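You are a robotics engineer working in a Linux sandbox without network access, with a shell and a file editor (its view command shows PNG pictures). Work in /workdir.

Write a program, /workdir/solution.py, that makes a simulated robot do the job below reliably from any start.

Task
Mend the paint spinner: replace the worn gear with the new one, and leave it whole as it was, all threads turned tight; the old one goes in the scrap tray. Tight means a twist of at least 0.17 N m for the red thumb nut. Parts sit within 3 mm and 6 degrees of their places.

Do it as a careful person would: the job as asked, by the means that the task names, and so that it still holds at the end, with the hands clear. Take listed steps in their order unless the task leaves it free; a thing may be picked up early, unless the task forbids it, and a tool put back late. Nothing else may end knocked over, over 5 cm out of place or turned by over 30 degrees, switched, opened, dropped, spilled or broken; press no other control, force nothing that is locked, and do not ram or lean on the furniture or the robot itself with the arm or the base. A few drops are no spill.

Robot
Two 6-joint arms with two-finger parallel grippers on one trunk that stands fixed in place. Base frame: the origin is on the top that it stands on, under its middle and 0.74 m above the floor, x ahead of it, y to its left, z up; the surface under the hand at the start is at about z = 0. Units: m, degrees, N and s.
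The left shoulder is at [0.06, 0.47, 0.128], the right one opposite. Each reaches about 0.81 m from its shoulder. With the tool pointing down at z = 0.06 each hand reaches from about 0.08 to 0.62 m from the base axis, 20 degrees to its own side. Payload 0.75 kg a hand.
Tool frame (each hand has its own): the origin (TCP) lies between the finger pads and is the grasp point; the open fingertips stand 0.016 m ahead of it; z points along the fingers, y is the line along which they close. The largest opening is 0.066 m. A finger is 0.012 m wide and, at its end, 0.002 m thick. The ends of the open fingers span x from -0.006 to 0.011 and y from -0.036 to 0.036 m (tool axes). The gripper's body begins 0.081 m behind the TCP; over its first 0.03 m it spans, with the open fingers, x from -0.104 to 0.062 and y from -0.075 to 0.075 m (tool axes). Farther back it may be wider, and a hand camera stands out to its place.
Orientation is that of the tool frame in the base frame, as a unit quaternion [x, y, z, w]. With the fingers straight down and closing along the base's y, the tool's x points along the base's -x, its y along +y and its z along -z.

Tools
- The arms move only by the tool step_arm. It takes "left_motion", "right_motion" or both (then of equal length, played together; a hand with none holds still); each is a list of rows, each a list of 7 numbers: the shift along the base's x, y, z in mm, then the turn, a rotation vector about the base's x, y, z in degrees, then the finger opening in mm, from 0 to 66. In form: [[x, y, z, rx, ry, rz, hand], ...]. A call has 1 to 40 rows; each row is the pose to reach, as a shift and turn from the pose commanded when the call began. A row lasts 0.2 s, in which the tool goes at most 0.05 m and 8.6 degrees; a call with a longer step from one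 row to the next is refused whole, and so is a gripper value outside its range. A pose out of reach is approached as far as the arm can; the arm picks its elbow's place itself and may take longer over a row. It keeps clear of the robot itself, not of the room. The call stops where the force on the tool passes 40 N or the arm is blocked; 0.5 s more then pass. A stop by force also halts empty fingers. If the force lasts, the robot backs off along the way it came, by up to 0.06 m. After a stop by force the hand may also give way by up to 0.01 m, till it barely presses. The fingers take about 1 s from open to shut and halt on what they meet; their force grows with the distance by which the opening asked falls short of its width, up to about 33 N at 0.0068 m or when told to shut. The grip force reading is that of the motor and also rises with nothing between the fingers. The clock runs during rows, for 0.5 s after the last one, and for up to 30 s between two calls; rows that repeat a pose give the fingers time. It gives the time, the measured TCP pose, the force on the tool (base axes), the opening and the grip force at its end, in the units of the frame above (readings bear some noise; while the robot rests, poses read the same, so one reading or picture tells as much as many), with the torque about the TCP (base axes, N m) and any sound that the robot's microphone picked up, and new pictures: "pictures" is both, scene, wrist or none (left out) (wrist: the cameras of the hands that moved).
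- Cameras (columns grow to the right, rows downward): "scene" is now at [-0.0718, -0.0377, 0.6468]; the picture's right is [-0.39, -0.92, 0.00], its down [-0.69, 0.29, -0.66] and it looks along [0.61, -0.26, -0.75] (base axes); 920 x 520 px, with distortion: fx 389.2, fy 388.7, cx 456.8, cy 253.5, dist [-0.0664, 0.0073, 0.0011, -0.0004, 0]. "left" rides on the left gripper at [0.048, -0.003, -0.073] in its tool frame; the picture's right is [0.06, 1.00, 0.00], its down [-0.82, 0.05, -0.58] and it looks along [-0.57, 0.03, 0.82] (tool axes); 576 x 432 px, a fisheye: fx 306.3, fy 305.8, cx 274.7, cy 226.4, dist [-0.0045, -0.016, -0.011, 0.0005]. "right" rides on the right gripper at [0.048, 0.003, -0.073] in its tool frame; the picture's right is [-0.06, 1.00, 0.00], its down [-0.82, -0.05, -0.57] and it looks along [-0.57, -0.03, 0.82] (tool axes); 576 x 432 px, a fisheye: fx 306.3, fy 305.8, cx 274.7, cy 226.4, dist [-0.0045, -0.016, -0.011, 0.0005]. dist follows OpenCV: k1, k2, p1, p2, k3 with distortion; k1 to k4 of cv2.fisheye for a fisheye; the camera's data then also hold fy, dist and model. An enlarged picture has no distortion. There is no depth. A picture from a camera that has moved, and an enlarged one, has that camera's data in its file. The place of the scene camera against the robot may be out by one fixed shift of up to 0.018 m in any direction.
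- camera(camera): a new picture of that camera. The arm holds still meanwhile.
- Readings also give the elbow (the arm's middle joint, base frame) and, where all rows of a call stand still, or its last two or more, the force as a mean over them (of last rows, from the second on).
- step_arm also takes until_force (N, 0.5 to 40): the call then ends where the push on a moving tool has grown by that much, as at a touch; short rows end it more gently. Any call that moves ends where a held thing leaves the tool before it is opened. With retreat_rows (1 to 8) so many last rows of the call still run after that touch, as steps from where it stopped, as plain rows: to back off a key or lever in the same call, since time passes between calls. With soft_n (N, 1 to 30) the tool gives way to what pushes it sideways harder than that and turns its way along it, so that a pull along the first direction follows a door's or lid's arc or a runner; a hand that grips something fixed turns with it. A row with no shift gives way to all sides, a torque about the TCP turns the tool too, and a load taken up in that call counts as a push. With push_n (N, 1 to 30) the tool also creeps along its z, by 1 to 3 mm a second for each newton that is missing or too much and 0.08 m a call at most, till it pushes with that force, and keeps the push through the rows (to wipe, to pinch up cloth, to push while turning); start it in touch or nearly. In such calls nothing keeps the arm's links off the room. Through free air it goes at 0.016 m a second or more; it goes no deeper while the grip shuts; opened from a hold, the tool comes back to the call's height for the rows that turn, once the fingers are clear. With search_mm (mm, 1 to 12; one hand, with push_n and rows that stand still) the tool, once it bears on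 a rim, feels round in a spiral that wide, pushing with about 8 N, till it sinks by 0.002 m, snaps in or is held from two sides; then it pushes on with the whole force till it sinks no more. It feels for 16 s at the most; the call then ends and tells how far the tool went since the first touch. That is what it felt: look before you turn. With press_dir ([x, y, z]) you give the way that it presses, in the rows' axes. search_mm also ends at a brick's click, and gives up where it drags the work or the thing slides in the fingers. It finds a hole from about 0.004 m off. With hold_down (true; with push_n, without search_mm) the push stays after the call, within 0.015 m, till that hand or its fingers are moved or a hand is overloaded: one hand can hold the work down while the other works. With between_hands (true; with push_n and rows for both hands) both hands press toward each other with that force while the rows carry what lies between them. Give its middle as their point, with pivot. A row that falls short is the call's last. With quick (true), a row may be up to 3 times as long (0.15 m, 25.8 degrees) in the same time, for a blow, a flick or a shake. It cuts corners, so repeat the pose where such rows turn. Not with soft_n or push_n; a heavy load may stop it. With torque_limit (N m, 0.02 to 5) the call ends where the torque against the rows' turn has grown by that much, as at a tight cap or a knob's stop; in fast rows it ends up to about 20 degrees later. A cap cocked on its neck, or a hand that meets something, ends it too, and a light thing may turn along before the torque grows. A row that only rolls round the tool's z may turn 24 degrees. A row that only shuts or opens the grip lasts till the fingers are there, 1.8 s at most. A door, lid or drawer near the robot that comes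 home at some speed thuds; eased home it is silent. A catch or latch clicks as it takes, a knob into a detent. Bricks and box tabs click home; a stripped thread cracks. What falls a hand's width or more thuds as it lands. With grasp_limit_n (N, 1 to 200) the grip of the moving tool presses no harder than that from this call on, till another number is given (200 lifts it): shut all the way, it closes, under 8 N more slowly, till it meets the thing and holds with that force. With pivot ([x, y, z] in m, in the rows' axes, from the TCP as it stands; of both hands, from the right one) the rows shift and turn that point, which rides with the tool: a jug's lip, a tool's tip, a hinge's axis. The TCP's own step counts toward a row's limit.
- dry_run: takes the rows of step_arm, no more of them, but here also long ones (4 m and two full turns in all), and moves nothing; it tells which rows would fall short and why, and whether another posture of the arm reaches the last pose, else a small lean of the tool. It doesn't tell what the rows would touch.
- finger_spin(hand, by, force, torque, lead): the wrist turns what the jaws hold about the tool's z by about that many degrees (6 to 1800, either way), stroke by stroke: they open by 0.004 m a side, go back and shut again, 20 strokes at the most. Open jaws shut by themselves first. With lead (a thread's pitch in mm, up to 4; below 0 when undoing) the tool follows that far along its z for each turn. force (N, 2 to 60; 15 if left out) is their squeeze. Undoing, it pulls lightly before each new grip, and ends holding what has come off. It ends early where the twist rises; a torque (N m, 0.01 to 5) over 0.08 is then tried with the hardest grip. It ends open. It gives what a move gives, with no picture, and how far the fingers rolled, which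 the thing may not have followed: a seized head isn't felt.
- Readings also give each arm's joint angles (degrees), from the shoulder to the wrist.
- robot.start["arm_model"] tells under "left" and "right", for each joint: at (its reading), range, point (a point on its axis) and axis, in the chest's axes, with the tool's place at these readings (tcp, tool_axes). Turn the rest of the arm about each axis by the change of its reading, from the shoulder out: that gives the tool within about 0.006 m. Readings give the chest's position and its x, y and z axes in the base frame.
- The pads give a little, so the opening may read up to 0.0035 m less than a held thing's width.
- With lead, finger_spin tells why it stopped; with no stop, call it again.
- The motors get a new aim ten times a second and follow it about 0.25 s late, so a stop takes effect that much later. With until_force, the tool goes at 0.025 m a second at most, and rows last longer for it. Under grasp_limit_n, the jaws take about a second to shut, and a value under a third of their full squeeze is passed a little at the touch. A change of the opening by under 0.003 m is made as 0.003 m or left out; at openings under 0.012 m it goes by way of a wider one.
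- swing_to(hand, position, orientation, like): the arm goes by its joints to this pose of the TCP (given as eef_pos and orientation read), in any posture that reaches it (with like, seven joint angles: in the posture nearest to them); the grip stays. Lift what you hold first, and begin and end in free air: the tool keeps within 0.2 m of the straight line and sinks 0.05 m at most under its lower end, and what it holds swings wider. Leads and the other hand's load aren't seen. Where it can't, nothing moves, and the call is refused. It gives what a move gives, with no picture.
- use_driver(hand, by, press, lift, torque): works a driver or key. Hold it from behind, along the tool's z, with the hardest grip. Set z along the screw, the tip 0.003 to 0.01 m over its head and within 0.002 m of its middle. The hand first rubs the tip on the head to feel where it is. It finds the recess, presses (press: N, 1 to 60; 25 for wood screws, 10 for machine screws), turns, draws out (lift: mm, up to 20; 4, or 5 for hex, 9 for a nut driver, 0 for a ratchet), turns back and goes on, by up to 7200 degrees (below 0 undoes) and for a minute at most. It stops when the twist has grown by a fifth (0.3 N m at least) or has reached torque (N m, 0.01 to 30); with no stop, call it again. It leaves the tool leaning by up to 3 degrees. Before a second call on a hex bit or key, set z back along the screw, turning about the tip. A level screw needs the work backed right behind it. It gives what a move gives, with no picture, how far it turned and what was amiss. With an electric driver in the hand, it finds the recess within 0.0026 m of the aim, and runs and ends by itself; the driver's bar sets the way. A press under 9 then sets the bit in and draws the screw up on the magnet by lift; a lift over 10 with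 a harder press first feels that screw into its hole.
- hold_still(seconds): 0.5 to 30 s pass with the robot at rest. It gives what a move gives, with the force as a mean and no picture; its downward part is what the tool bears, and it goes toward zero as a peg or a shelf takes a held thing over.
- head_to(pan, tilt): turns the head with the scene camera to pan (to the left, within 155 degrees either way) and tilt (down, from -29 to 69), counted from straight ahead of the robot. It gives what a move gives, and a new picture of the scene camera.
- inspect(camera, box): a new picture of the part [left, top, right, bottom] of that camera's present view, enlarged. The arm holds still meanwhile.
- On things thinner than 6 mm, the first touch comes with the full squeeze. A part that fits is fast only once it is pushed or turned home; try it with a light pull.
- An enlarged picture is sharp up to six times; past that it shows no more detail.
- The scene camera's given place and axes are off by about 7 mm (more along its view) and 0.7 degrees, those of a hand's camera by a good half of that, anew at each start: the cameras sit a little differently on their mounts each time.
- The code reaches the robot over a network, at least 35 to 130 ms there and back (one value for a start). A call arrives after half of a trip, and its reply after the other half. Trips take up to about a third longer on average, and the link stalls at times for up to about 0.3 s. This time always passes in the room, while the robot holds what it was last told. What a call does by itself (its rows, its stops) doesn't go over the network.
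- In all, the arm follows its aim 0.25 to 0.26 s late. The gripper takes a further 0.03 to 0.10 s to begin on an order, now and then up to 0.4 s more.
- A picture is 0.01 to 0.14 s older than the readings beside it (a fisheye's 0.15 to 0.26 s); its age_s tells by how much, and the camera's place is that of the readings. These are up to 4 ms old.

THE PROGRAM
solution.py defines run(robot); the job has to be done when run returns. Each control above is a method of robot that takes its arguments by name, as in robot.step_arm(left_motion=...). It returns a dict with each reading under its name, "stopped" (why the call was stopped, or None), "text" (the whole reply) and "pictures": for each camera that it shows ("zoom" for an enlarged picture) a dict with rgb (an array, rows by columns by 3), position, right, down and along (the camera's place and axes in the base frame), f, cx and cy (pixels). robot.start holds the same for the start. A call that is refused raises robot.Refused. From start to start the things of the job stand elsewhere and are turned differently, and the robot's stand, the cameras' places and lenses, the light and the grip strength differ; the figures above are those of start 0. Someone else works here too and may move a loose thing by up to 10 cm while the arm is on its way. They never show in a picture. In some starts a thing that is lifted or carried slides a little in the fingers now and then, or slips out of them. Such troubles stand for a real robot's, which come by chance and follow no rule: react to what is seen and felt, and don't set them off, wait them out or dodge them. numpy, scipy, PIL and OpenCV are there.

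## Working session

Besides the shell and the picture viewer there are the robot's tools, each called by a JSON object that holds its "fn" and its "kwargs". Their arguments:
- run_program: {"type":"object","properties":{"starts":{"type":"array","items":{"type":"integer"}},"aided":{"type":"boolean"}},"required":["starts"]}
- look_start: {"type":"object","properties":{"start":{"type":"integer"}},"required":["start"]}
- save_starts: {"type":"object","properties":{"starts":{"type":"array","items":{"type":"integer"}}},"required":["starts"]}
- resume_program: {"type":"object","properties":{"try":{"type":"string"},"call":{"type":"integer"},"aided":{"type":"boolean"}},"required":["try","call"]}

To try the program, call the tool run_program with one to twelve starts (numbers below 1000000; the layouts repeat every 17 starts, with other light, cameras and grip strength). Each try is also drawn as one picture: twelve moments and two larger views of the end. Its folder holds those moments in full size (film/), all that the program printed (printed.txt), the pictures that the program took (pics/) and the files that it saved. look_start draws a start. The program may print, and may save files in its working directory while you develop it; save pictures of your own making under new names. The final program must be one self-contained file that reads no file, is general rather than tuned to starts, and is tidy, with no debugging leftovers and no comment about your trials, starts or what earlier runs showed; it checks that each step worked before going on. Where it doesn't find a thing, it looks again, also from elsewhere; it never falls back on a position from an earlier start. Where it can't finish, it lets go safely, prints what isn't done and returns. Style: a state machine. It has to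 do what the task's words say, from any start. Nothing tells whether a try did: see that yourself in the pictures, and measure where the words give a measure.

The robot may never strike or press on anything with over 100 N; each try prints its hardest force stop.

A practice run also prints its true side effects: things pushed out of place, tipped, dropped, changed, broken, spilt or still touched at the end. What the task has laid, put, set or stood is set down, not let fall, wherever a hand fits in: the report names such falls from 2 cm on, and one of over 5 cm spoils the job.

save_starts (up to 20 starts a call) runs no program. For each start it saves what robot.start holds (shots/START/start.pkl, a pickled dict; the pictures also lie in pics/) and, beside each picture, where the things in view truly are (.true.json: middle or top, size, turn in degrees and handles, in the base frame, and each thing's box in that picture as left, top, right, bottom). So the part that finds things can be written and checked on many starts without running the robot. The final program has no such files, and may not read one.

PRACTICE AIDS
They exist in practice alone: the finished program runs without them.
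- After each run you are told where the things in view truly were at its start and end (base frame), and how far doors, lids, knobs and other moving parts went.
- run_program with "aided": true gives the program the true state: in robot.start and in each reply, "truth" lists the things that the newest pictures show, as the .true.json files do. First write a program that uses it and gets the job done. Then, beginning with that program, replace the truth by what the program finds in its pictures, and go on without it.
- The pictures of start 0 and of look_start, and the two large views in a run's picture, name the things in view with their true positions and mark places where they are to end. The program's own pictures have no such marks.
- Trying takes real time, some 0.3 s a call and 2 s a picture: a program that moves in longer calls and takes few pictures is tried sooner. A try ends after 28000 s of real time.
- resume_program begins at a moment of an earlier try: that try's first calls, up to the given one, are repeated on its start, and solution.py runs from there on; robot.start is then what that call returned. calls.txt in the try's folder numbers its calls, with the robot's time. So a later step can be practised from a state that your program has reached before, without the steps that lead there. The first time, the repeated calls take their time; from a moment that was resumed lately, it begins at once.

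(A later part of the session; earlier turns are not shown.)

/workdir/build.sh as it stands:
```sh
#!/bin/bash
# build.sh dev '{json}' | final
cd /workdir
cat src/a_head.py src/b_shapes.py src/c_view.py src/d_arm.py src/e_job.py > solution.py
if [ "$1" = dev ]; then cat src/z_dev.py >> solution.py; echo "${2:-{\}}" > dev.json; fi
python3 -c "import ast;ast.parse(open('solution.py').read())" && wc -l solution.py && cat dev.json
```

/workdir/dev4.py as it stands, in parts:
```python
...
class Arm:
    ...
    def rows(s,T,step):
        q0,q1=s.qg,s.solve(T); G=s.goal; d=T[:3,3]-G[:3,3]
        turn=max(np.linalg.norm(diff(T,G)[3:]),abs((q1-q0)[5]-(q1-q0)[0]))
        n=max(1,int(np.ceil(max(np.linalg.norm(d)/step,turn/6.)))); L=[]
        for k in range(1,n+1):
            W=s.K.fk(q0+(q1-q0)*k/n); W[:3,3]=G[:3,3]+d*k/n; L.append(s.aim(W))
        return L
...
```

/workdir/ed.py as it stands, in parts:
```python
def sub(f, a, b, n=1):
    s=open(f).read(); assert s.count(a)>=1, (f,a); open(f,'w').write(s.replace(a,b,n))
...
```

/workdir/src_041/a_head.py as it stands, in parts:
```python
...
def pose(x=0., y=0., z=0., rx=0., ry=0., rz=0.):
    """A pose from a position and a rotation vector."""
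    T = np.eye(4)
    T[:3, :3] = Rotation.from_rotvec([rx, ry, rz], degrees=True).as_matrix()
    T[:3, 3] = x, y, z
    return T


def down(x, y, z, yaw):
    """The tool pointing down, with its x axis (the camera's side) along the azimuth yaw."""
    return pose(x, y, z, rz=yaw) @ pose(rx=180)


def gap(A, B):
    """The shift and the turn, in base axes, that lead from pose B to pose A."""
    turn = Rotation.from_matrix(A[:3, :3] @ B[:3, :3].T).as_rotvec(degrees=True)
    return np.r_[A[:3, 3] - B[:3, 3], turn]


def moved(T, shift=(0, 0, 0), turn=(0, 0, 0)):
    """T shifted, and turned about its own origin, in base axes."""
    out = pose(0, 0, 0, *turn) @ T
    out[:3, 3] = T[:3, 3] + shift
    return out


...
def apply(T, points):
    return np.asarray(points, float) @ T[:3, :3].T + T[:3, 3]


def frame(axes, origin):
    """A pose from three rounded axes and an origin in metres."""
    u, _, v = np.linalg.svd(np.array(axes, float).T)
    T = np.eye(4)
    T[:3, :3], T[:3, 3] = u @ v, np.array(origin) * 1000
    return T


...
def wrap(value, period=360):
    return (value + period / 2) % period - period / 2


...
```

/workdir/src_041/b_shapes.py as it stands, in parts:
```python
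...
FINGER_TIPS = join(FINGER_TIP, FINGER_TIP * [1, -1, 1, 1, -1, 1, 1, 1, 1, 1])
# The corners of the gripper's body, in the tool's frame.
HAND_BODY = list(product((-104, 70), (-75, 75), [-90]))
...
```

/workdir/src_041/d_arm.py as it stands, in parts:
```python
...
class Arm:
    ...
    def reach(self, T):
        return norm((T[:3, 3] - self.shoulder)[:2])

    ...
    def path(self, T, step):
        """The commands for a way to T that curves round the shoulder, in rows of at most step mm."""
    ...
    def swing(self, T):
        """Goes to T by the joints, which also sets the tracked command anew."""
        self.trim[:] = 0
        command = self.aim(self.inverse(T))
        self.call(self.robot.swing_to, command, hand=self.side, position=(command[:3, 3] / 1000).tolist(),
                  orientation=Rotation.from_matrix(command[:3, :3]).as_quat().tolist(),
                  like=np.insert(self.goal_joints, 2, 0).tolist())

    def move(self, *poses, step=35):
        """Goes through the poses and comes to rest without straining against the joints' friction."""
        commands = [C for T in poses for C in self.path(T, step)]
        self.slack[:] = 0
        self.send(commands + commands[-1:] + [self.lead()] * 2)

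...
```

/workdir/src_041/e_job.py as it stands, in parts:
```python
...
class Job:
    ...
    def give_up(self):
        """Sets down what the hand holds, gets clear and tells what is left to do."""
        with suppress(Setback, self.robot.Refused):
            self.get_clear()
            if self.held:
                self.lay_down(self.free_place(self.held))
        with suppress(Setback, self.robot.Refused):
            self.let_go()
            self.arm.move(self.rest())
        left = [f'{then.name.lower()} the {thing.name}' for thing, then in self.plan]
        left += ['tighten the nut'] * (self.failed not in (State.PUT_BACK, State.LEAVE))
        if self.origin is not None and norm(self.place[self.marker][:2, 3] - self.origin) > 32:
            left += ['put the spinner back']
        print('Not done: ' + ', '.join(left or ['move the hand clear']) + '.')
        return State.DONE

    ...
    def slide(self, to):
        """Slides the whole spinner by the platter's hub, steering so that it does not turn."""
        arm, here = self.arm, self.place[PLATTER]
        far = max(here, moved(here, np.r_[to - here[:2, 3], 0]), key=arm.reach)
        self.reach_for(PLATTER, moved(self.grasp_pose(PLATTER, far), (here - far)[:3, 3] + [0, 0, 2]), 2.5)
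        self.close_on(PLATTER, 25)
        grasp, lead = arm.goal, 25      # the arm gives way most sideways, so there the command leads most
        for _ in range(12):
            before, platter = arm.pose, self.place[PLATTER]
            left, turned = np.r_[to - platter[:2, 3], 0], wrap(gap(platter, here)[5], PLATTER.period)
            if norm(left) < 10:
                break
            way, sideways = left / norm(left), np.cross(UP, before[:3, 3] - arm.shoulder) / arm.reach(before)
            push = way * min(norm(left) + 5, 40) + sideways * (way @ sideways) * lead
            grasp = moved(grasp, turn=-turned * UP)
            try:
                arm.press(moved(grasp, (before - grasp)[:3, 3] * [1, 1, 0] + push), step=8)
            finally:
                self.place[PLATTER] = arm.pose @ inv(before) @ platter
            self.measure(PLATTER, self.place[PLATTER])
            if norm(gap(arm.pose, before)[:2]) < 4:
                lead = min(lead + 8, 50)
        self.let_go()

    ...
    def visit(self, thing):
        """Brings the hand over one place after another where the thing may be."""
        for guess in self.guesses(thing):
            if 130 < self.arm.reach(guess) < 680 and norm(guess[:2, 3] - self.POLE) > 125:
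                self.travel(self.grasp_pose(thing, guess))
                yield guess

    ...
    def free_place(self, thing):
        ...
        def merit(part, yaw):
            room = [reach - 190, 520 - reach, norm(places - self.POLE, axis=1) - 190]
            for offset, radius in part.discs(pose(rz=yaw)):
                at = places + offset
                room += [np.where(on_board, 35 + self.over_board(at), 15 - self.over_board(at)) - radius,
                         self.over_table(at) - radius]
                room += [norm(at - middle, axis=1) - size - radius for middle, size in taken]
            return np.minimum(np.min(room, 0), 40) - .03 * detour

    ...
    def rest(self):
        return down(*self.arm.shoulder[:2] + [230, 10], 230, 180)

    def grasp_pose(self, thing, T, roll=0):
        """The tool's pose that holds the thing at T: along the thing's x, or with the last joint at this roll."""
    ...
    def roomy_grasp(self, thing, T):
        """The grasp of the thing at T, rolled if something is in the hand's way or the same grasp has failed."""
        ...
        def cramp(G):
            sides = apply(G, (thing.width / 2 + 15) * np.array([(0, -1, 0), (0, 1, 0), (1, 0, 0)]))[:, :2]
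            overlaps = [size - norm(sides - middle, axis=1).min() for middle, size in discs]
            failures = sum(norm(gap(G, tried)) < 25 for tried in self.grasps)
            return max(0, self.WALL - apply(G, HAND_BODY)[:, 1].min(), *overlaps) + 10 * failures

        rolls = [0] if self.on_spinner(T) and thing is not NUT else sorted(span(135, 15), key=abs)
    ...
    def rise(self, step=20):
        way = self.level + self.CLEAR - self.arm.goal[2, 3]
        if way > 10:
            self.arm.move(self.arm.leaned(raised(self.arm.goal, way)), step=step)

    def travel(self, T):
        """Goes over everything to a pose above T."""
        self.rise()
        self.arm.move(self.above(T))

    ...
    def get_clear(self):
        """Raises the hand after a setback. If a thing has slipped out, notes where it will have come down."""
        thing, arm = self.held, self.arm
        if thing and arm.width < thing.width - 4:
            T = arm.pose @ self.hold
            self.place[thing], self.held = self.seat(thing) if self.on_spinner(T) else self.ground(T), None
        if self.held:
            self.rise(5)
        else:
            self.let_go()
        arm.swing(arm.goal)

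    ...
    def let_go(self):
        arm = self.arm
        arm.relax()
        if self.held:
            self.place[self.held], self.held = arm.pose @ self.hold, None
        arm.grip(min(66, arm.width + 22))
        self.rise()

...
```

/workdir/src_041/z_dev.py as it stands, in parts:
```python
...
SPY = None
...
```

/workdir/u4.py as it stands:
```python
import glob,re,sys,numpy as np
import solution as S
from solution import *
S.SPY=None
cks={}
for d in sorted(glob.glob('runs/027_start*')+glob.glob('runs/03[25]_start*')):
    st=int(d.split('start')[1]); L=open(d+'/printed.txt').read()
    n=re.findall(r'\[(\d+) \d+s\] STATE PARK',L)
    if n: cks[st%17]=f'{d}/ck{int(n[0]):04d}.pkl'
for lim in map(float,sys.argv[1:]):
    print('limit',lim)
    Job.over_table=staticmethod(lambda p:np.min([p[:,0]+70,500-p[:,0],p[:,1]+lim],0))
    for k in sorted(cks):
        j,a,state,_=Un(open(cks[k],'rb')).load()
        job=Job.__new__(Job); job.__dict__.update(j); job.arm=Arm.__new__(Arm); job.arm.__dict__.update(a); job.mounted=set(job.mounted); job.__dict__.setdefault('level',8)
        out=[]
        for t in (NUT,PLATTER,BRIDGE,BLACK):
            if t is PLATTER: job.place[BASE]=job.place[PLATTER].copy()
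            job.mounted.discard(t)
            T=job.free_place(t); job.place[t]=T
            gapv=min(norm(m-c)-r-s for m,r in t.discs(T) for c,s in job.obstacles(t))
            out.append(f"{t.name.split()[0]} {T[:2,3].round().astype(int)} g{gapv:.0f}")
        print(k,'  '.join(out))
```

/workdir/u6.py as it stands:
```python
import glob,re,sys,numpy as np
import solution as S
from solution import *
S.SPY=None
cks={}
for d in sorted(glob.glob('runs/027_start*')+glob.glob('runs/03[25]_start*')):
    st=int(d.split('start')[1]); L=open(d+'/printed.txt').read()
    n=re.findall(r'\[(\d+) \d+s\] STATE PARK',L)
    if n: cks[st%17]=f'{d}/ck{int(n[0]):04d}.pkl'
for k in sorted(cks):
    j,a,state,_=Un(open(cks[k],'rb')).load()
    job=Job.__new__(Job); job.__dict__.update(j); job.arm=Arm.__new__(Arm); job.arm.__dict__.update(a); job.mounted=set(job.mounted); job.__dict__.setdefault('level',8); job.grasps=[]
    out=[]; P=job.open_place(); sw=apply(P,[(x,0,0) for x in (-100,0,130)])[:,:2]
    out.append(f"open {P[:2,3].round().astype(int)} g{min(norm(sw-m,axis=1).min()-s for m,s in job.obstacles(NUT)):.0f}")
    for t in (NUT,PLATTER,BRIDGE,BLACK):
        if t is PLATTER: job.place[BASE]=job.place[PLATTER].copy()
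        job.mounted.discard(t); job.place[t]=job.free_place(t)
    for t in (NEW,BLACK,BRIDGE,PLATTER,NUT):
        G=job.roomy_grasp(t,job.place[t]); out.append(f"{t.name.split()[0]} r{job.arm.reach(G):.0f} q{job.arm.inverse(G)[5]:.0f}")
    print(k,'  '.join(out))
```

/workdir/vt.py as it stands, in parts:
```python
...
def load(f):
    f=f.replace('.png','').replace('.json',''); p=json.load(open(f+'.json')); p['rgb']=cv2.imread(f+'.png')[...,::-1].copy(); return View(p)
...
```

View /workdir/runs/041_start113/film.png

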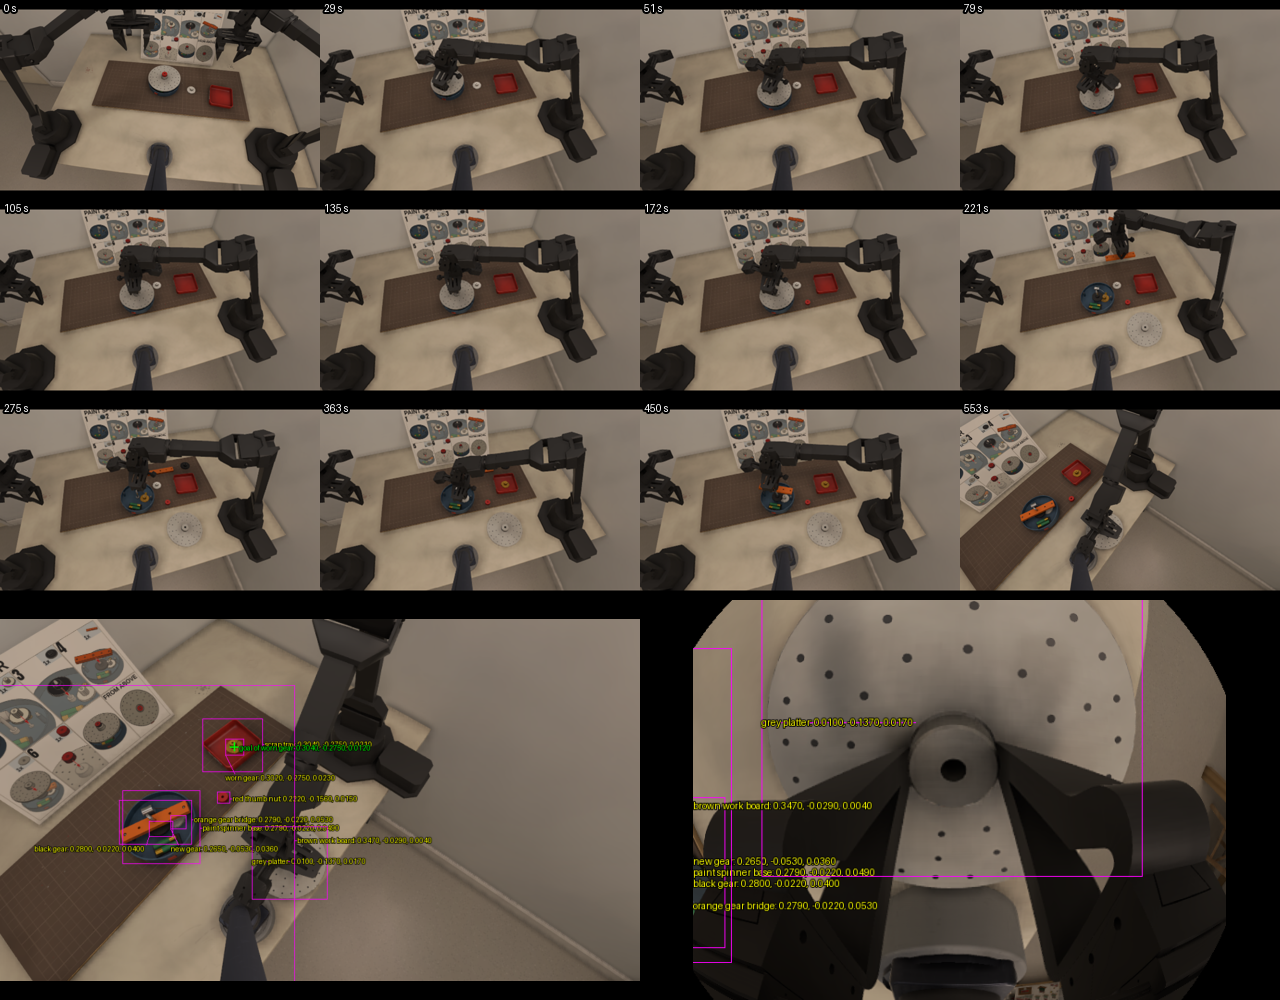

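```bash
cd /workdir; ls runs/041_start113/film; tail -22 runs/041_start113/calls.txt | cut -c1-260; cat start0/pics/000_scene.json | head -50
```

```text
00_0s.png
01_29s.png
02_51s.png
03_79s.png
04_105s.png
05_135s.png
06_172s.png
07_221s.png
08_275s.png
09_363s.png
10_450s.png
11_553s.png
349 534.4 s inspect
350 535.8 s step_arm
351 536.6 s step_arm
352 537.4 s step_arm
353 538.2 s step_arm
354 539.9 s step_arm
355 540.7 s step_arm
356 541.6 s step_arm
357 542.4 s step_arm
358 543.2 s step_arm
359 544.1 s step_arm
360 545.0 s step_arm
361 545.8 s step_arm
362 546.6 s step_arm
363 547.5 s step_arm
364 548.3 s step_arm
365 549.1 s step_arm
366 549.9 s step_arm
367 550.8 s step_arm
368 551.6 s step_arm
369 552.4 s step_arm
370 553.2 s step_arm
{"position": [-0.0718, -0.0377, 0.6468], "right": [-0.393, -0.9195, 0.0], "down": [-0.6872, 0.2937, -0.6645], "along": [0.611, -0.2611, -0.7473], "f": 389.2, "cx": 456.8, "cy": 253.5, "fy": 388.7, "dist": [-0.0664, 0.0073, 0.0011, -0.0004, 0], "model": "radial", "age_s": 0.124}
```

```bash
cd /workdir; cat > s_pole.py <<'EOF'
arm.move(job.rest())
arm.move(down(120, -200, 135, -90))
first = True
def ok(T):
    global first
    r = SPY.dry_run(right_motion=[[*map(float, gap(T, arm.command)), 50.]])
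    if first: print(r['text']); print([k for k in r]); first = False
    return r['text']
for z in (25, 135):
    for roll in (0, 45, 90, 135, -45, -90, -135):
        out = []
        for bearing in (-60,):
            for d in range(220, 90, -10):
                p = apply(pose(-60, 0, z, rz=bearing), [d, 0, 0])
                T = down(*p, arm.bearing(pose(*p)) + 180 - roll)
                t = ok(T)
                if 'body' in t or 'short' in t and 'no row' not in t.lower():
                    out.append((bearing, d, t[:200])); break
        print(z, roll, out)
EOF
./build.sh dev '{"resume":"/workdir/runs/041_start113/ck0342.pkl","script":"/workdir/s_pole.py"}'
```

```text
1446 solution.py
{"resume":"/workdir/runs/041_start113/ck0342.pkl","script":"/workdir/s_pole.py"}
```

{"fn": "resume_program", "kwargs": {"try": "041_start113", "call": 342, "aided": true}}

```text
start 113: the program ran to its end; ended at 547 s after 174 calls; force stops 0; side effects: none; picture: runs/042_start113/film.png
truly, at the start (base frame, m): paint spinner base middle [0.361, 0.011, 0.049], turned -115.0 degrees; new gear middle [0.336, -0.131, 0.019], turned 173.0 degrees; grey platter middle [0.361, 0.011, 0.068], turned -115.0 degrees; red thumb nut middle [0.361, 0.011, 0.085], turned -115.0 degrees; spinner scrap top [0.304, -0.275, 0.012], turned 174.0 degrees; scrap tray middle [0.304, -0.275, 0.021], turned 174.0 degrees; brown work board middle [0.347, -0.029, 0.004], turned -91.0 degrees; leaflet middle [0.624, -0.05, 0.133], turned -92.0 degrees
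truly, at the end (base frame, m): paint spinner base middle [0.279, -0.022, 0.049], turned -114.0 degrees; new gear middle [0.265, -0.053, 0.036], turned 139.0 degrees; black gear middle [0.28, -0.022, 0.04], turned -47.0 degrees; orange gear bridge middle [0.279, -0.022, 0.053], turned -114.0 degrees; grey platter middle [0.011, -0.138, 0.01], turned -92.0 degrees; red thumb nut middle [0.222, -0.156, 0.015], turned 155.0 degrees; worn gear middle [0.302, -0.275, 0.023], turned -145.0 degrees; spinner scrap top [0.304, -0.275, 0.012], turned 174.0 degrees; scrap tray middle [0.304, -0.275, 0.021], turned 174.0 degrees; brown work board middle [0.347, -0.029, 0.004], turned -91.0 degrees
e ['every row is in reach'] {}
[487 529s] !! dry_run None ['every row is in reach'] {}
[488 529s] !! dry_run None ['every row is in reach'] {}
[489 529s] !! dry_run None ['every row is in reach'] {}
[490 529s] !! dry_run None ["right hand would fall short: row 1 (row 1: the arm would meet the robot's body; short by 0.039 m and 12.0 degrees; another posture of the arm reaches the last pose)"] {}
135 -45 [(-60, 100, "right hand would fall short: row 1 (row 1: the arm would meet the robot's body; short by 0.039 m and 12.0 degrees; another posture of the arm reaches the last pose)")]
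[491 529s] !! dry_run None ['every row is in reach'] {}
[492 529s] !! dry_run None ['every row is in reach'] {}
[493 529s] !! dry_run None ['every row is in reach'] {}
[494 529s] !! dry_run None ['every row is in reach'] {}
[495 529s] !! dry_run None ['every row is in reach'] {}
[496 529s] !! dry_run None ['every row is in reach'] {}
[497 529s] !! dry_run None ['every row is in reach'] {}
[498 529s] !! dry_run None ['every row is in reach'] {}
[499 529s] !! dry_run None ['every row is in reach'] {}
[500 529s] !! dry_run None ['every row is in reach'] {}
[501 529s] !! dry_run None ['every row is in reach'] {}
[502 529s] !! dry_run None ['every row is in reach'] {}
[503 529s] !! dry_run None ["right hand would fall short: row 1 (row 1: the arm would meet the robot's body; short by 0.007 m and 4.0 degrees; no clear posture reaches the last pose from here; it does with the tool turned by [15.0, 3.0, 0.0] degrees about the base axes)"] {}
135 -90 [(-60, 100, "right hand would fall short: row 1 (row 1: the arm would meet the robot's body; short by 0.007 m and 4.0 degrees; no clear posture reaches the last pose from here; it does with the tool turned by [15.")]
[504 529s] !! dry_run None ['every row is in reach'] {}
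[505 529s] !! dry_run None ['every row is in reach'] {}
[506 529s] !! dry_run None ['every row is in reach'] {}
[507 529s] !! dry_run None ['every row is in reach'] {}
[508 529s] !! dry_run None ['every row is in reach'] {}
[509 529s] !! dry_run None ['every row is in reach'] {}
[510 529s] !! dry_run None ['every row is in reach'] {}
[511 529s] !! dry_run None ['every row is in reach'] {}
[512 529s] !! dry_run None ['every row is in reach'] {}
[513 529s] !! dry_run None ['every row is in reach'] {}
[514 529s] !! dry_run None ['every row is in reach'] {}
[515 529s] !! dry_run None ['every row is in reach'] {}
[516 529s] !! dry_run None ['every row is in reach'] {}
135 -135 []
```

```bash
cd /workdir; grep -v '!!' runs/042_start113/printed.txt | cut -c1-260; grep -E 'joint|q7' runs/041_start113/printed.txt | tail -2
```

```text
[344 525s]     move [ 288.8 -459.9  230.5] e [-1.18  0.22  0.47 -0.21  0.04 -0.09] w 65.5 F [2.7, 0.8, 1.4]
[345 529s]     move [ 122.7 -201.5  134.3] e [ 2.69 -1.52 -0.75 -0.19  0.08 -0.02] w 65.5 F [0.6, -2.5, -1.4]
every row is in reach
['stopped', 'text', 'every row is in reach', 'truth', 'pictures']
25 0 [(-60, 140, "right hand would fall short: row 1 (row 1: the arm would meet the robot's body; short by 0.017 m and 1.0 degrees; no clear posture reaches the last pose from here; it does with the tool turned by [-2.")]
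25 45 []
25 90 [(-60, 120, "right hand would fall short: row 1 (row 1: the arm would meet the robot's body; short by 0.004 m and 1.0 degrees; no clear posture reaches the last pose from here; it does with the tool turned by [9.0")]
25 135 [(-60, 110, "right hand would fall short: row 1 (row 1: the arm would meet the robot's body; short by 0.013 m and 8.0 degrees; no clear posture reaches the last pose from here; it does with the tool turned by [15.")]
25 -45 [(-60, 110, "right hand would fall short: row 1 (row 1: the arm would meet the robot's body; short by 0.008 m and 2.0 degrees; no clear posture reaches the last pose from here; it does with the tool turned by [12.")]
25 -90 [(-60, 110, "right hand would fall short: row 1 (row 1: the arm would meet the robot's body; short by 0.013 m and 6.0 degrees; no clear posture reaches the last pose from here; it does with the tool turned by [30.")]
25 -135 []
135 0 [(-60, 120, "right hand would fall short: row 1 (row 1: the arm would meet the robot's body; short by 0.009 m and 1.0 degrees; no clear posture reaches the last pose from here; it does with the tool turned by [-2.")]
135 45 []
135 90 [(-60, 100, "right hand would fall short: row 1 (row 1: the arm would meet the robot's body; short by 0.006 m and 2.0 degrees; no clear posture reaches the last pose from here; it does with the tool turned by [-3.")]
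135 135 []
135 -45 [(-60, 100, "right hand would fall short: row 1 (row 1: the arm would meet the robot's body; short by 0.039 m and 12.0 degrees; another posture of the arm reaches the last pose)")]
135 -90 [(-60, 100, "right hand would fall short: row 1 (row 1: the arm would meet the robot's body; short by 0.007 m and 4.0 degrees; no clear posture reaches the last pose from here; it does with the tool turned by [15.")]
135 -135 []
[326 482s]     grip [  80.6 -181.3   42.9] e [-1.13 -1.07  0.12 -0.23  0.27 -0.15] w 65.5 F [0.1, -3.0, -2.1] q7 0.1 tw -0.06
[354 540s]     grip [   6.3 -132.5   25. ] e [-0.16 -0.85 -0.05 -0.33 -0.17 -0.08] w 31.1 F [0.1, -1.9, 0.6] q7 -0.0 tw -0.01
```

```bash
cd /workdir; cat > s_pole2.py <<'EOF'
def dry(tag, *rows):
    r = SPY.r.dry_run(right_motion=[[*map(float, row)] for row in rows])
    print(tag, rows[-1], '->', r['text'][:230])
print(SPY.last['text'])
print('cmd', arm.command[:3, 3], 'pose', arm.pose[:3, 3])
for w in (0, 55):
    for row in ([0, 0, 5], [0, 0, 20], [0, 0, 60], [0, 0, 100], [0, -10, 0], [5, -10, 10], [10, -20, 0], [10, -20, 40], [20, -40, 100], [0, 5, 0], [0, 0, -3], [20, 0, 0], [-20, 0, 0]):
        dry(w, row + [0, 0, 0, w])
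for rz in (-45, -20, 20, 45):
    dry('rz', [0, 0, 0, 0, 0, rz, 0])
    dry('rz', [0, 0, 50, 0, 0, rz, 0])
for rx in (-5, 5, 10):
    dry('rx', [0, 0, 50, rx, 0, 0, 0])
EOF
./build.sh dev '{"resume":"/workdir/runs/041_start113/ck0355.pkl","script":"/workdir/s_pole2.py"}'
```

```text
1446 solution.py
{"resume":"/workdir/runs/041_start113/ck0355.pkl","script":"/workdir/s_pole2.py"}
```

{"fn": "resume_program", "kwargs": {"try": "041_start113", "call": 355, "aided": true}}

```text
start 113: the program ran to its end; ended at 546 s after 38 calls; force stops 0; side effects: spinner platter is still touched; picture: runs/043_start113/film.png
truly, at the start (base frame, m): paint spinner base middle [0.361, 0.011, 0.049], turned -115.0 degrees; new gear middle [0.336, -0.131, 0.019], turned 173.0 degrees; grey platter middle [0.361, 0.011, 0.068], turned -115.0 degrees; red thumb nut middle [0.361, 0.011, 0.085], turned -115.0 degrees; spinner scrap top [0.304, -0.275, 0.012], turned 174.0 degrees; scrap tray middle [0.304, -0.275, 0.021], turned 174.0 degrees; brown work board middle [0.347, -0.029, 0.004], turned -91.0 degrees; leaflet middle [0.624, -0.05, 0.133], turned -92.0 degrees
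truly, at the end (base frame, m): paint spinner base middle [0.279, -0.022, 0.049], turned -114.0 degrees; new gear middle [0.265, -0.053, 0.036], turned 139.0 degrees; black gear middle [0.28, -0.022, 0.04], turned -47.0 degrees; orange gear bridge middle [0.279, -0.022, 0.053], turned -114.0 degrees; grey platter middle [0.01, -0.138, 0.015], turned -92.0 degrees; red thumb nut middle [0.222, -0.156, 0.015], turned 155.0 degrees; worn gear middle [0.302, -0.275, 0.023], turned -145.0 degrees; spinner scrap top [0.304, -0.275, 0.012], turned 174.0 degrees; scrap tray middle [0.304, -0.275, 0.021], turned 174.0 degrees; brown work board middle [0.347, -0.029, 0.004], turned -91.0 degrees
every row is in reach
0 [20, 0, 0, 0, 0, 0, 0] -> every row is in reach
0 [-20, 0, 0, 0, 0, 0, 0] -> right hand would fall short: row 1 (row 1: the arm would meet the robot's body; short by 0.02 m and 0.0 degrees; no clear posture reaches the last pose from here; it does with the tool turned by [2.0, -15.0, 0.0] degrees about the
55 [0, 0, 5, 0, 0, 0, 55] -> every row is in reach
55 [0, 0, 20, 0, 0, 0, 55] -> every row is in reach
55 [0, 0, 60, 0, 0, 0, 55] -> every row is in reach
55 [0, 0, 100, 0, 0, 0, 55] -> every row is in reach
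55 [0, -10, 0, 0, 0, 0, 55] -> every row is in reach
55 [5, -10, 10, 0, 0, 0, 55] -> every row is in reach
55 [10, -20, 0, 0, 0, 0, 55] -> every row is in reach
55 [10, -20, 40, 0, 0, 0, 55] -> every row is in reach
55 [20, -40, 100, 0, 0, 0, 55] -> every row is in reach
55 [0, 5, 0, 0, 0, 0, 55] -> right hand would fall short: row 1 (row 1: the arm would meet the robot's body; short by 0.005 m and 0.0 degrees; no clear posture reaches the last pose from here; it does with the tool turned by [-2.0, 15.0, 0.0] degrees about th
55 [0, 0, -3, 0, 0, 0, 55] -> every row is in reach
55 [20, 0, 0, 0, 0, 0, 55] -> every row is in reach
55 [-20, 0, 0, 0, 0, 0, 55] -> right hand would fall short: row 1 (row 1: the arm would meet the robot's body; short by 0.02 m and 0.0 degrees; no clear posture reaches the last pose from here; it does with the tool turned by [2.0, -15.0, 0.0] degrees about the
rz [0, 0, 0, 0, 0, -45, 0] -> right hand would fall short: row 1 (row 1: the arm would meet the robot's body; short by 0.0 m and 45.0 degrees; another posture of the arm reaches the last pose)
rz [0, 0, 50, 0, 0, -45, 0] -> every row is in reach
rz [0, 0, 0, 0, 0, -20, 0] -> right hand would fall short: row 1 (row 1: the arm would meet the robot's body; short by 0.0 m and 20.0 degrees; another posture of the arm reaches the last pose)
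rz [0, 0, 50, 0, 0, -20, 0] -> every row is in reach
rz [0, 0, 0, 0, 0, 20, 0] -> every row is in reach
rz [0, 0, 50, 0, 0, 20, 0] -> every row is in reach
rz [0, 0, 0, 0, 0, 45, 0] -> every row is in reach
rz [0, 0, 50, 0, 0, 45, 0] -> every row is in reach
rx [0, 0, 50, -5, 0, 0, 0] -> right hand would fall short: row 1 (row 1: the arm would meet the robot's body; short by 0.051 m and 5.0 degrees; no clear posture reaches the last pose from here; it does with the tool turned by [-2.0, 15.0, -1.0] degrees about t
rx [0, 0, 50, 5, 0, 0, 0] -> every row is in reach
rx [0, 0, 50, 10, 0, 0, 0] -> every row is in reach
```

```bash
cd /workdir; cat > s_pole.py <<'EOF'
import re
arm.move(job.rest())
arm.move(down(120, -200, 135, -90))
res = {}
for bearing in (-80, -45, -15):
  for z in (25, 80, 135, 230):
    out = []
    for roll in range(-150, 151, 15):
        p0, p1 = (apply(pose(-60, 0, z, rz=bearing), [d, 0, 0]) for d in (200, 60))
        yaw = arm.bearing(pose(*(p0 + p1) / 2)) + 180 - roll
        rows = [gap(down(*p, yaw), arm.command) for p in (p0, p1)]
        t = SPY.r.dry_run(right_motion=[[*map(float, r), 50.] for r in rows])['text']
        m = re.search(r'row 2: the arm would meet the robot.s body; short by ([\d.]+) m', t)
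        az = wrap(-(bearing + 180 - yaw))
        out.append((round(az), 'r1' if 'row 1' in t else round(60 + 1000 * float(m[1])) if m else t[:60]))
    print(bearing, z, sorted(out))
EOF
./build.sh dev '{"resume":"/workdir/runs/041_start113/ck0342.pkl","script":"/workdir/s_pole.py"}'
```

```text
1446 solution.py
{"resume":"/workdir/runs/041_start113/ck0342.pkl","script":"/workdir/s_pole.py"}
```

{"fn": "resume_program", "kwargs": {"try": "041_start113", "call": 342, "aided": true}}

```text
start 113: the program ran to its end; ended at 556 s after 255 calls; force stops 0; side effects: none; picture: runs/044_start113/film.png
truly, at the start (base frame, m): paint spinner base middle [0.361, 0.011, 0.049], turned -115.0 degrees; new gear middle [0.336, -0.131, 0.019], turned 173.0 degrees; grey platter middle [0.361, 0.011, 0.068], turned -115.0 degrees; red thumb nut middle [0.361, 0.011, 0.085], turned -115.0 degrees; spinner scrap top [0.304, -0.275, 0.012], turned 174.0 degrees; scrap tray middle [0.304, -0.275, 0.021], turned 174.0 degrees; brown work board middle [0.347, -0.029, 0.004], turned -91.0 degrees; leaflet middle [0.624, -0.05, 0.133], turned -92.0 degrees
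truly, at the end (base frame, m): paint spinner base middle [0.279, -0.022, 0.049], turned -114.0 degrees; new gear middle [0.265, -0.053, 0.036], turned 139.0 degrees; black gear middle [0.28, -0.022, 0.04], turned -47.0 degrees; orange gear bridge middle [0.279, -0.022, 0.053], turned -114.0 degrees; grey platter middle [0.011, -0.138, 0.01], turned -92.0 degrees; red thumb nut middle [0.222, -0.156, 0.015], turned 155.0 degrees; worn gear middle [0.302, -0.275, 0.023], turned -145.0 degrees; spinner scrap top [0.304, -0.275, 0.012], turned 174.0 degrees; scrap tray middle [0.304, -0.275, 0.021], turned 174.0 degrees; brown work board middle [0.347, -0.029, 0.004], turned -91.0 degrees
1, 98), (96, 99), (111, 90), (126, 69), (141, 84), (156, 121), (171, 134)]
-80 230 [(-174, 127), (-159, 126), (-144, 107), (-129, 73), (-114, 85), (-99, 94), (-84, 95), (-69, 94), (-54, 81), (-39, 66), (-24, 'every row is in reach'), (36, 69), (51, 80), (66, 87), (81, 94), (96, 93), (111, 96), (126, 89), (141, 70), (156, 'every row is in reach'), (171, 115)]
-45 25 [(-176, 152), (-161, 129), (-146, 138), (-131, 142), (-116, 141), (-101, 143), (-86, 138), (-71, 128), (-11, 107), (4, 118), (19, 130), (34, 138), (49, 142), (64, 137), (79, 142), (94, 140), (109, 125), (124, 109), (139, 142), (154, 162), (169, 161)]
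-45 80 [(-176, 151), (-161, 105), (-146, 111), (-131, 114), (-116, 123), (-101, 123), (-86, 112), (-71, 88), (-11, 104), (4, 94), (19, 108), (34, 111), (49, 116), (64, 120), (79, 121), (94, 119), (109, 93), (124, 79), (139, 115), (154, 143), (169, 152)]
-45 135 [(-176, 142), (-161, 122), (-146, 93), (-131, 105), (-116, 111), (-101, 111), (-86, 109), (-71, 100), (-11, 93), (4, 94), (19, 83), (34, 96), (49, 103), (64, 109), (79, 111), (94, 111), (109, 99), (124, 80), (139, 76), (154, 125), (169, 141)]
-45 230 [(-176, 118), (-161, 115), (-146, 85), (-131, 69), (-116, 85), (-101, 91), (-86, 86), (-71, 88), (-11, 64), (4, 73), (19, 75), (34, 63), (49, 73), (64, 85), (79, 88), (94, 88), (109, 88), (124, 77), (139, 'every row is in reach'), (154, 'every row is in reach'), (169, 110)]
-15 25 [(-166, 165), (-151, 147), (-136, 159), (-121, 167), (-106, 163), (-46, 141), (-31, 131), (-16, 139), (-1, 141), (14, 134), (29, 147), (44, 159), (59, 165), (74, 162), (89, 163), (104, 163), (119, 156), (134, 140), (149, 158), (164, 178), (179, 178)]
-15 80 [(-166, 153), (-151, 119), (-136, 134), (-121, 138), (-106, 137), (-46, 106), (-31, 105), (-16, 119), (-1, 119), (14, 112), (29, 121), (44, 133), (59, 139), (74, 137), (89, 137), (104, 139), (119, 120), (134, 96), (149, 130), (164, 159), (179, 160)]
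-15 135 [(-166, 139), (-151, 99), (-136, 103), (-121, 115), (-106, 118), (-46, 87), (-31, 82), (-16, 100), (-1, 102), (14, 97), (29, 94), (44, 103), (59, 115), (74, 117), (89, 117), (104, 115), (119, 107), (134, 84), (149, 100), (164, 138), (179, 141)]
-15 230 [(-166, 111), (-151, 84), (-136, 64), (-121, 83), (-106, 86), (-46, 66), (-31, 'every row is in reach'), (-16, 'every row is in reach'), (-1, 72), (14, 69), (29, 'every row is in reach'), (44, 67), (59, 85), (74, 87), (89, 86), (104, 89), (119, 83), (134, 64), (149, 'every row is in reach'), (164, 103), (179, 111)]
```

```bash
cd /workdir; cut -c1-420 runs/044_start113/printed.txt | head -8; diff -r src src_041 && echo same; cat ed.py; python3 - <<'EOF'
import pickle
d=pickle.load(open('/workdir/shots/0/start.pkl','rb')) if __import__('os').path.exists('/workdir/shots/0/start.pkl') else None
print(d and [k for k in d])
EOF
```

```text
[344 525s]     move [ 289.1 -459.8  230.5] e [-0.88  0.33  0.47 -0.21  0.04 -0.09] w 65.5 F [2.2, 0.9, 1.9]
[345 529s]     move [ 122.5 -201.6  134.4] e [ 2.48 -1.62 -0.65 -0.2   0.09 -0.1 ] w 65.5 F [1.0, -1.9, -1.4]
-80 25 [(-174, 84), (-159, 96), (-144, 103), (-129, 97), (-114, 99), (-99, 101), (-84, 86), (-69, 'every row is in reach'), (-54, 67), (-39, 73), (-24, 71), (36, 98), (51, 98), (66, 102), (81, 101), (96, 87), (111, 71), (126, 101), (141, 123), (156, 133), (171, 133)]
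-80 80 [(-174, 129), (-159, 74), (-144, 85), (-129, 97), (-114, 96), (-99, 98), (-84, 82), (-69, 'every row is in reach'), (-54, 'every row is in reach'), (-39, 77), (-24, 81), (36, 81), (51, 96), (66, 99), (81, 99), (96, 93), (111, 64), (126, 80), (141, 111), (156, 133), (171, 134)]
-80 135 [(-174, 134), (-159, 109), (-144, 84), (-129, 89), (-114, 99), (-99, 98), (-84, 99), (-69, 78), (-54, 'every row is in reach'), (-39, 66), (-24, 83), (36, 81), (51, 92), (66, 99), (81, 98), (96, 99), (111, 90), (126, 69), (141, 84), (156, 121), (171, 134)]
-80 230 [(-174, 127), (-159, 126), (-144, 107), (-129, 73), (-114, 85), (-99, 94), (-84, 95), (-69, 94), (-54, 81), (-39, 66), (-24, 'every row is in reach'), (36, 69), (51, 80), (66, 87), (81, 94), (96, 93), (111, 96), (126, 89), (141, 70), (156, 'every row is in reach'), (171, 115)]
-45 25 [(-176, 152), (-161, 129), (-146, 138), (-131, 142), (-116, 141), (-101, 143), (-86, 138), (-71, 128), (-11, 107), (4, 118), (19, 130), (34, 138), (49, 142), (64, 137), (79, 142), (94, 140), (109, 125), (124, 109), (139, 142), (154, 162), (169, 161)]
-45 80 [(-176, 151), (-161, 105), (-146, 111), (-131, 114), (-116, 123), (-101, 123), (-86, 112), (-71, 88), (-11, 104), (4, 94), (19, 108), (34, 111), (49, 116), (64, 120), (79, 121), (94, 119), (109, 93), (124, 79), (139, 115), (154, 143), (169, 152)]
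same
def sub(f, a, b, n=1):
    s=open(f).read(); assert s.count(a)>=1, (f,a); open(f,'w').write(s.replace(a,b,n))
def between(f, a, b, new):
    s=open(f).read(); i=s.index(a); j=s.index(b,i); open(f,'w').write(s[:i]+new+s[j:])
H='src/a_head.py'; S='src/b_shapes.py'; V='src/c_view.py'; J='src/e_job.py'; A='src/d_arm.py'; Z='src/z_dev.py'
['stopped', 'text', 'clock', 'left_eef_pos', 'left_orientation', 'left_ft_force', 'left_wrist_torque', 'left_width', 'left_gripper_force', 'left_joint angles', 'left_elbow', 'right_eef_pos', 'right_orientation', 'right_ft_force', 'right_wrist_torque', 'right_width', 'right_gripper_force', 'right_joint angles', 'right_elbow', 'chest position', 'chest axes', 'head pan, tilt', 'pictures', 'arm_model']
```

```bash
cd /workdir; grep -n 'STATE PUT_BACK' runs/041_start109/printed.txt; awk '/STATE PUT_BACK/{f=1} f' runs/041_start109/printed.txt | cut -c1-170 | head -90
```

```text
617:[576 906s] STATE PUT_BACK  real 3113
[576 906s] STATE PUT_BACK  real 3113
[577 912s]     move [262.2  -2.9 131.4] e [ 0.51  0.51 -0.37 -0.33  0.03 -0.19] w 44.4 F [2.6, 7.5, 1.2]
[578 912s]   see platter m 0.74 [260.5  -5.7  55.3] tilt [0.3 0. ] yaw -101.8 d [-0.   0.1 -0.3] 0.1s
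[579 914s]     move [255.  -15.5 132.8] e [ 0.85  1.98  2.75  0.28  0.1  -0.1 ] w 53.4 F [3.7, 7.3, 2.1]
[580 917s]     settle [261.8  -2.1 102.7] e [ 1.04  3.03  3.21  0.1  -0.1   0.07] w 53.4 F [3.0, 6.7, 0.4]
[581 917s]   see platter m 0.89 [260.3  -6.5  55.5] tilt [0.1 0.2] yaw -101.9 d [-0.2 -0.8  0.2] 0.1s
[582 921s]     settle [259.3  -5.3  99.8] e [-1.25  0.59  0.07  0.1   0.17 -0.16] w 53.4 F [1.4, 4.2, -0.6]
[583 921s]   see platter m 0.91 [260.5  -6.1  55.9] tilt [ 0.1 -0.1] yaw -101.8 d [0.1 0.4 0.4] 0.1s
[584 922s]     press [258.3  -7.1  83.9] e [-1.76 -0.22  0.23 -0.3   0.23 -0.26] w 53.4 F [-2.4, -7.0, 0.1]
[585 923s]     press [258.4  -7.4  82.2] e [-1.61 -0.42 -0.23 -0.33  0.21 -0.27] w 53.4 F [-2.8, -5.3, 0.7]
[587 925s]     grip [259.4  -8.5  83.9] e [ 0.93 -1.05  1.75 -0.4   0.03  0.01] w 31.0 F [-1.3, -2.8, -0.8] q7 8.6 tw 0.06
[588 928s]     press [279.6  11.7  83.2] e [-29.8    8.03   1.05  -0.87   1.66   2.67] w 30.7 F [-18.5, -19.2, 5.2]
[589 928s]   see platter m 0.90 [279.3  11.8  55.9] tilt [0.  0.1] yaw -103.6 d [-0.5 -2.1  0.8] 0.2s
[590 929s]     press [303.8  27.8  83. ] e [-28.37   8.06   0.81  -0.63   1.61   1.97] w 30.7 F [-17.1, -18.6, 4.5]
[591 929s]   see platter m 0.91 [303.5  27.9  55.7] tilt [0.1 0. ] yaw -102.5 d [-0.1 -0.2  0.1] 0.2s
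[592 931s]     press [326.7  41.9  83. ] e [-32.14  11.21   0.82  -0.68   1.65   2.24] w 30.7 F [-17.1, -15.8, 3.5]
[593 931s]   see platter m 0.89 [326.3  41.8  55.8] tilt [0.1 0. ] yaw -101.7 d [-0.  -0.1  0.1] 0.2s
[594 932s]     press [345.5  49.1  82.9] e [-33.46  16.62   0.71   0.04   1.54   3.  ] w 30.7 F [-18.0, -14.2, 1.4]
[595 932s]   see platter m 0.89 [345.1  49.1  55.8] tilt [0.1 0. ] yaw -101.1 d [-0.1 -0.3  0.1] 0.2s
[596 934s]     press [345.6  49.   82.8] e [-34.71  21.51   0.65   0.65   1.27   3.29] w 30.7 F [2.8, 20.2, -1.9]
[597 934s]   see platter m 0.91 [345.3  49.2  55.7] tilt [ 0. -0.] yaw -101.3 d [-0.  -0.2 -0. ] 0.2s
[598 935s]     press [346.  49.  83.] e [-41.11  25.5    0.81   1.03   1.37   3.53] w 30.7 F [-6.1, 11.2, -0.8]
[599 935s]   see platter m 0.92 [345.6  49.3  55.9] tilt [ 0.2 -0.1] yaw -101.5 d [-0.  -0.1  0. ] 0.2s
[600 936s]     press [364.2  37.9  82.9] e [-29.75  18.35   0.77   0.65   1.12   2.83] w 30.7 F [-13.1, -7.1, -1.0]
[601 936s]   see platter m 0.91 [363.9  38.1  55.8] tilt [-0.  0.] yaw -102.5 d [ 0.   0.1 -0. ] 0.2s
[602 939s]     press [363.9  37.8  81.9] e [ 48.95 -27.52  -0.22  -1.46  -1.19  -4.56] w 31.0 F [11.4, -4.2, 5.7]
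[603 939s]   see platter m 0.93 [363.6  36.7  55.4] tilt [0.  0.1] yaw -103.7 d [-1.  -0.2  0.5] 0.2s
[604 940s]     press [364.1  38.5  82.5] e [ 55.95 -32.83   0.37  -1.56  -1.36  -5.79] w 31.0 F [0.8, -24.2, 0.5]
[605 940s]   see platter m 0.93 [363.8  37.3  56. ] tilt [-0.1  0.1] yaw -103.3 d [-0.  -0.   0.1] 0.2s
[606 942s]     press [363.7  38.9  82.7] e [ 56.55 -32.69   0.51  -1.6   -1.56  -5.88] w 31.0 F [3.0, -19.7, 0.1]
[607 942s]   see platter m 0.92 [363.7  37.9  56.2] tilt [-0.3  0.1] yaw -102.9 d [0.1 0.2 0. ] 0.1s
[608 943s]     press [341.3  52.4  82. ] e [ 34.41 -18.69  -0.13  -0.94  -1.01  -3.25] w 31.0 F [9.7, 10.1, -2.7]
[609 943s]   see platter m 0.92 [341.2  51.8  55.5] tilt [ 0.2 -0.1] yaw -100.3 d [ 0.1  0.1 -0. ] 0.2s
[610 946s]     press [363.6  41.   83. ] e [-38.34  24.46   0.87   0.41   1.3    3.57] w 30.7 F [-15.7, -5.9, -0.1]
[611 946s]   see platter m 0.90 [362.9  40.5  56.5] tilt [ 0.5 -0.1] yaw -98.1 d [ 0.5 -0.5 -0. ] 0.1s
[613 949s]     grip [362.7  40.3  82.2] e [-0.91 -0.7  -0.82 -0.23  0.12  0.01] w 52.8 F [3.3, 5.2, -1.1] q7 -10.7 tw 0.08
[614 951s]     move [362.6  40.9 133.9] e [-1.02 -0.13  2.19 -0.03  0.03  0.1 ] w 52.8 F [0.4, 2.6, -0.2]
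[615 952s]     move [356.5  28.4 131.9] e [ 0.47  0.71  2.06  0.24 -0.03 -0.08] w 52.8 F [4.4, 7.4, 2.0]
[616 952s]   see platter m 0.79 [362.6  40.6  55.8] tilt [-0.  -0.1] yaw -97.9 d [-0.4  0.  -0.7] 0.1s
[616 952s] STATE LEAVE  real 3430
[617 958s]     move [ 289.5 -458.7  232.1] e [-0.35  1.2   2.11  0.03  0.19 -0.34] w 52.8 F [1.1, 1.6, -1.3]
The spinner is mended.
```

```bash
cd /workdir; ./build.sh dev >/dev/null; echo BEFORE; PYTHONPATH=. python3 u4.py 500 | cut -c1-150
PYTHONPATH=. python3 - <<'EOF'
from ed import *
sub(J, """            room = [reach - 190, 520 - reach, norm(places - self.POLE, axis=1) - 190]""",
       """            room = [reach - 190, 520 - reach, norm(places, axis=1) - 200]""")
sub(J, """            failures = sum(norm(gap(G, tried)) < 25 for tried in self.grasps)
            return max(0, self.WALL - apply(G, HAND_BODY)[:, 1].min(), *overlaps) + 10 * failures
""", """            body = apply(G, HAND_BODY)[:, :2]
            overlaps += [self.WALL - body[:, 1].min(), 110 - norm(body[:2].mean(0) - self.POLE)]
            return max(0, *overlaps) + 10 * sum(norm(gap(G, tried)) < 25 for tried in self.grasps)
""")
sub(S, "# The corners of the gripper's body, in the tool's frame.", "# The corners of the gripper's body, in the tool's frame, with those of its long tail first.")
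sub(J, """            if 130 < self.arm.reach(guess) < 680 and norm(guess[:2, 3] - self.POLE) > 125:
                self.travel(self.grasp_pose(thing, guess))
""", """            if 130 < self.arm.reach(guess) < 680 and norm(guess[:2, 3] - self.POLE) > 125:
                self.travel(self.roomy_grasp(thing, guess))
""")
sub(J, """        if self.held:
            self.rise(5)
        else:
            self.let_go()
        arm.swing(arm.goal)
""", """        away = arm.pose[:2, 3] - self.POLE
        if norm(away) < 190:
            arm.move(moved(arm.goal, np.r_[25 * away / norm(away), 0]))
        if self.held:
            self.rise(5)
        else:
            self.let_go()
        arm.swing(arm.goal)
""")
sub(J, '''"""Raises the hand after a setback. If a thing has slipped out, notes where it will have come down."""''',
       '''"""Takes the hand up and away from the neck. If a thing has slipped out, notes where it has come down."""''')
sub(J, "            if norm(left) < 10:\n", "            if norm(left) < .4 * lead:\n")
EOF
./build.sh dev >/dev/null; echo AFTER; PYTHONPATH=. python3 u4.py 500 | cut -c1-150;  PYTHONPATH=. python3 u6.py
```

```text
BEFORE
AFTERTraceback (most recent call last):
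  File "/workdir/u4.py", line 2, in <module>
    import solution as S
  File "/workdir/solution.py", line 10, in <module>
    import cv2
ModuleNotFoundError: No module named 'cv2'
Traceback (most recent call last):
  File "/workdir/u4.py", line 2, in <module>
    import solution as S
  File "/workdir/solution.py", line 10, in <module>
    import cv2
ModuleNotFoundError: No module named 'cv2'
Traceback (most recent call last):
  File "/workdir/u6.py", line 2, in <module>
    import solution as S
  File "/workdir/solution.py", line 10, in <module>
    import cv2
ModuleNotFoundError: No module named 'cv2'
```

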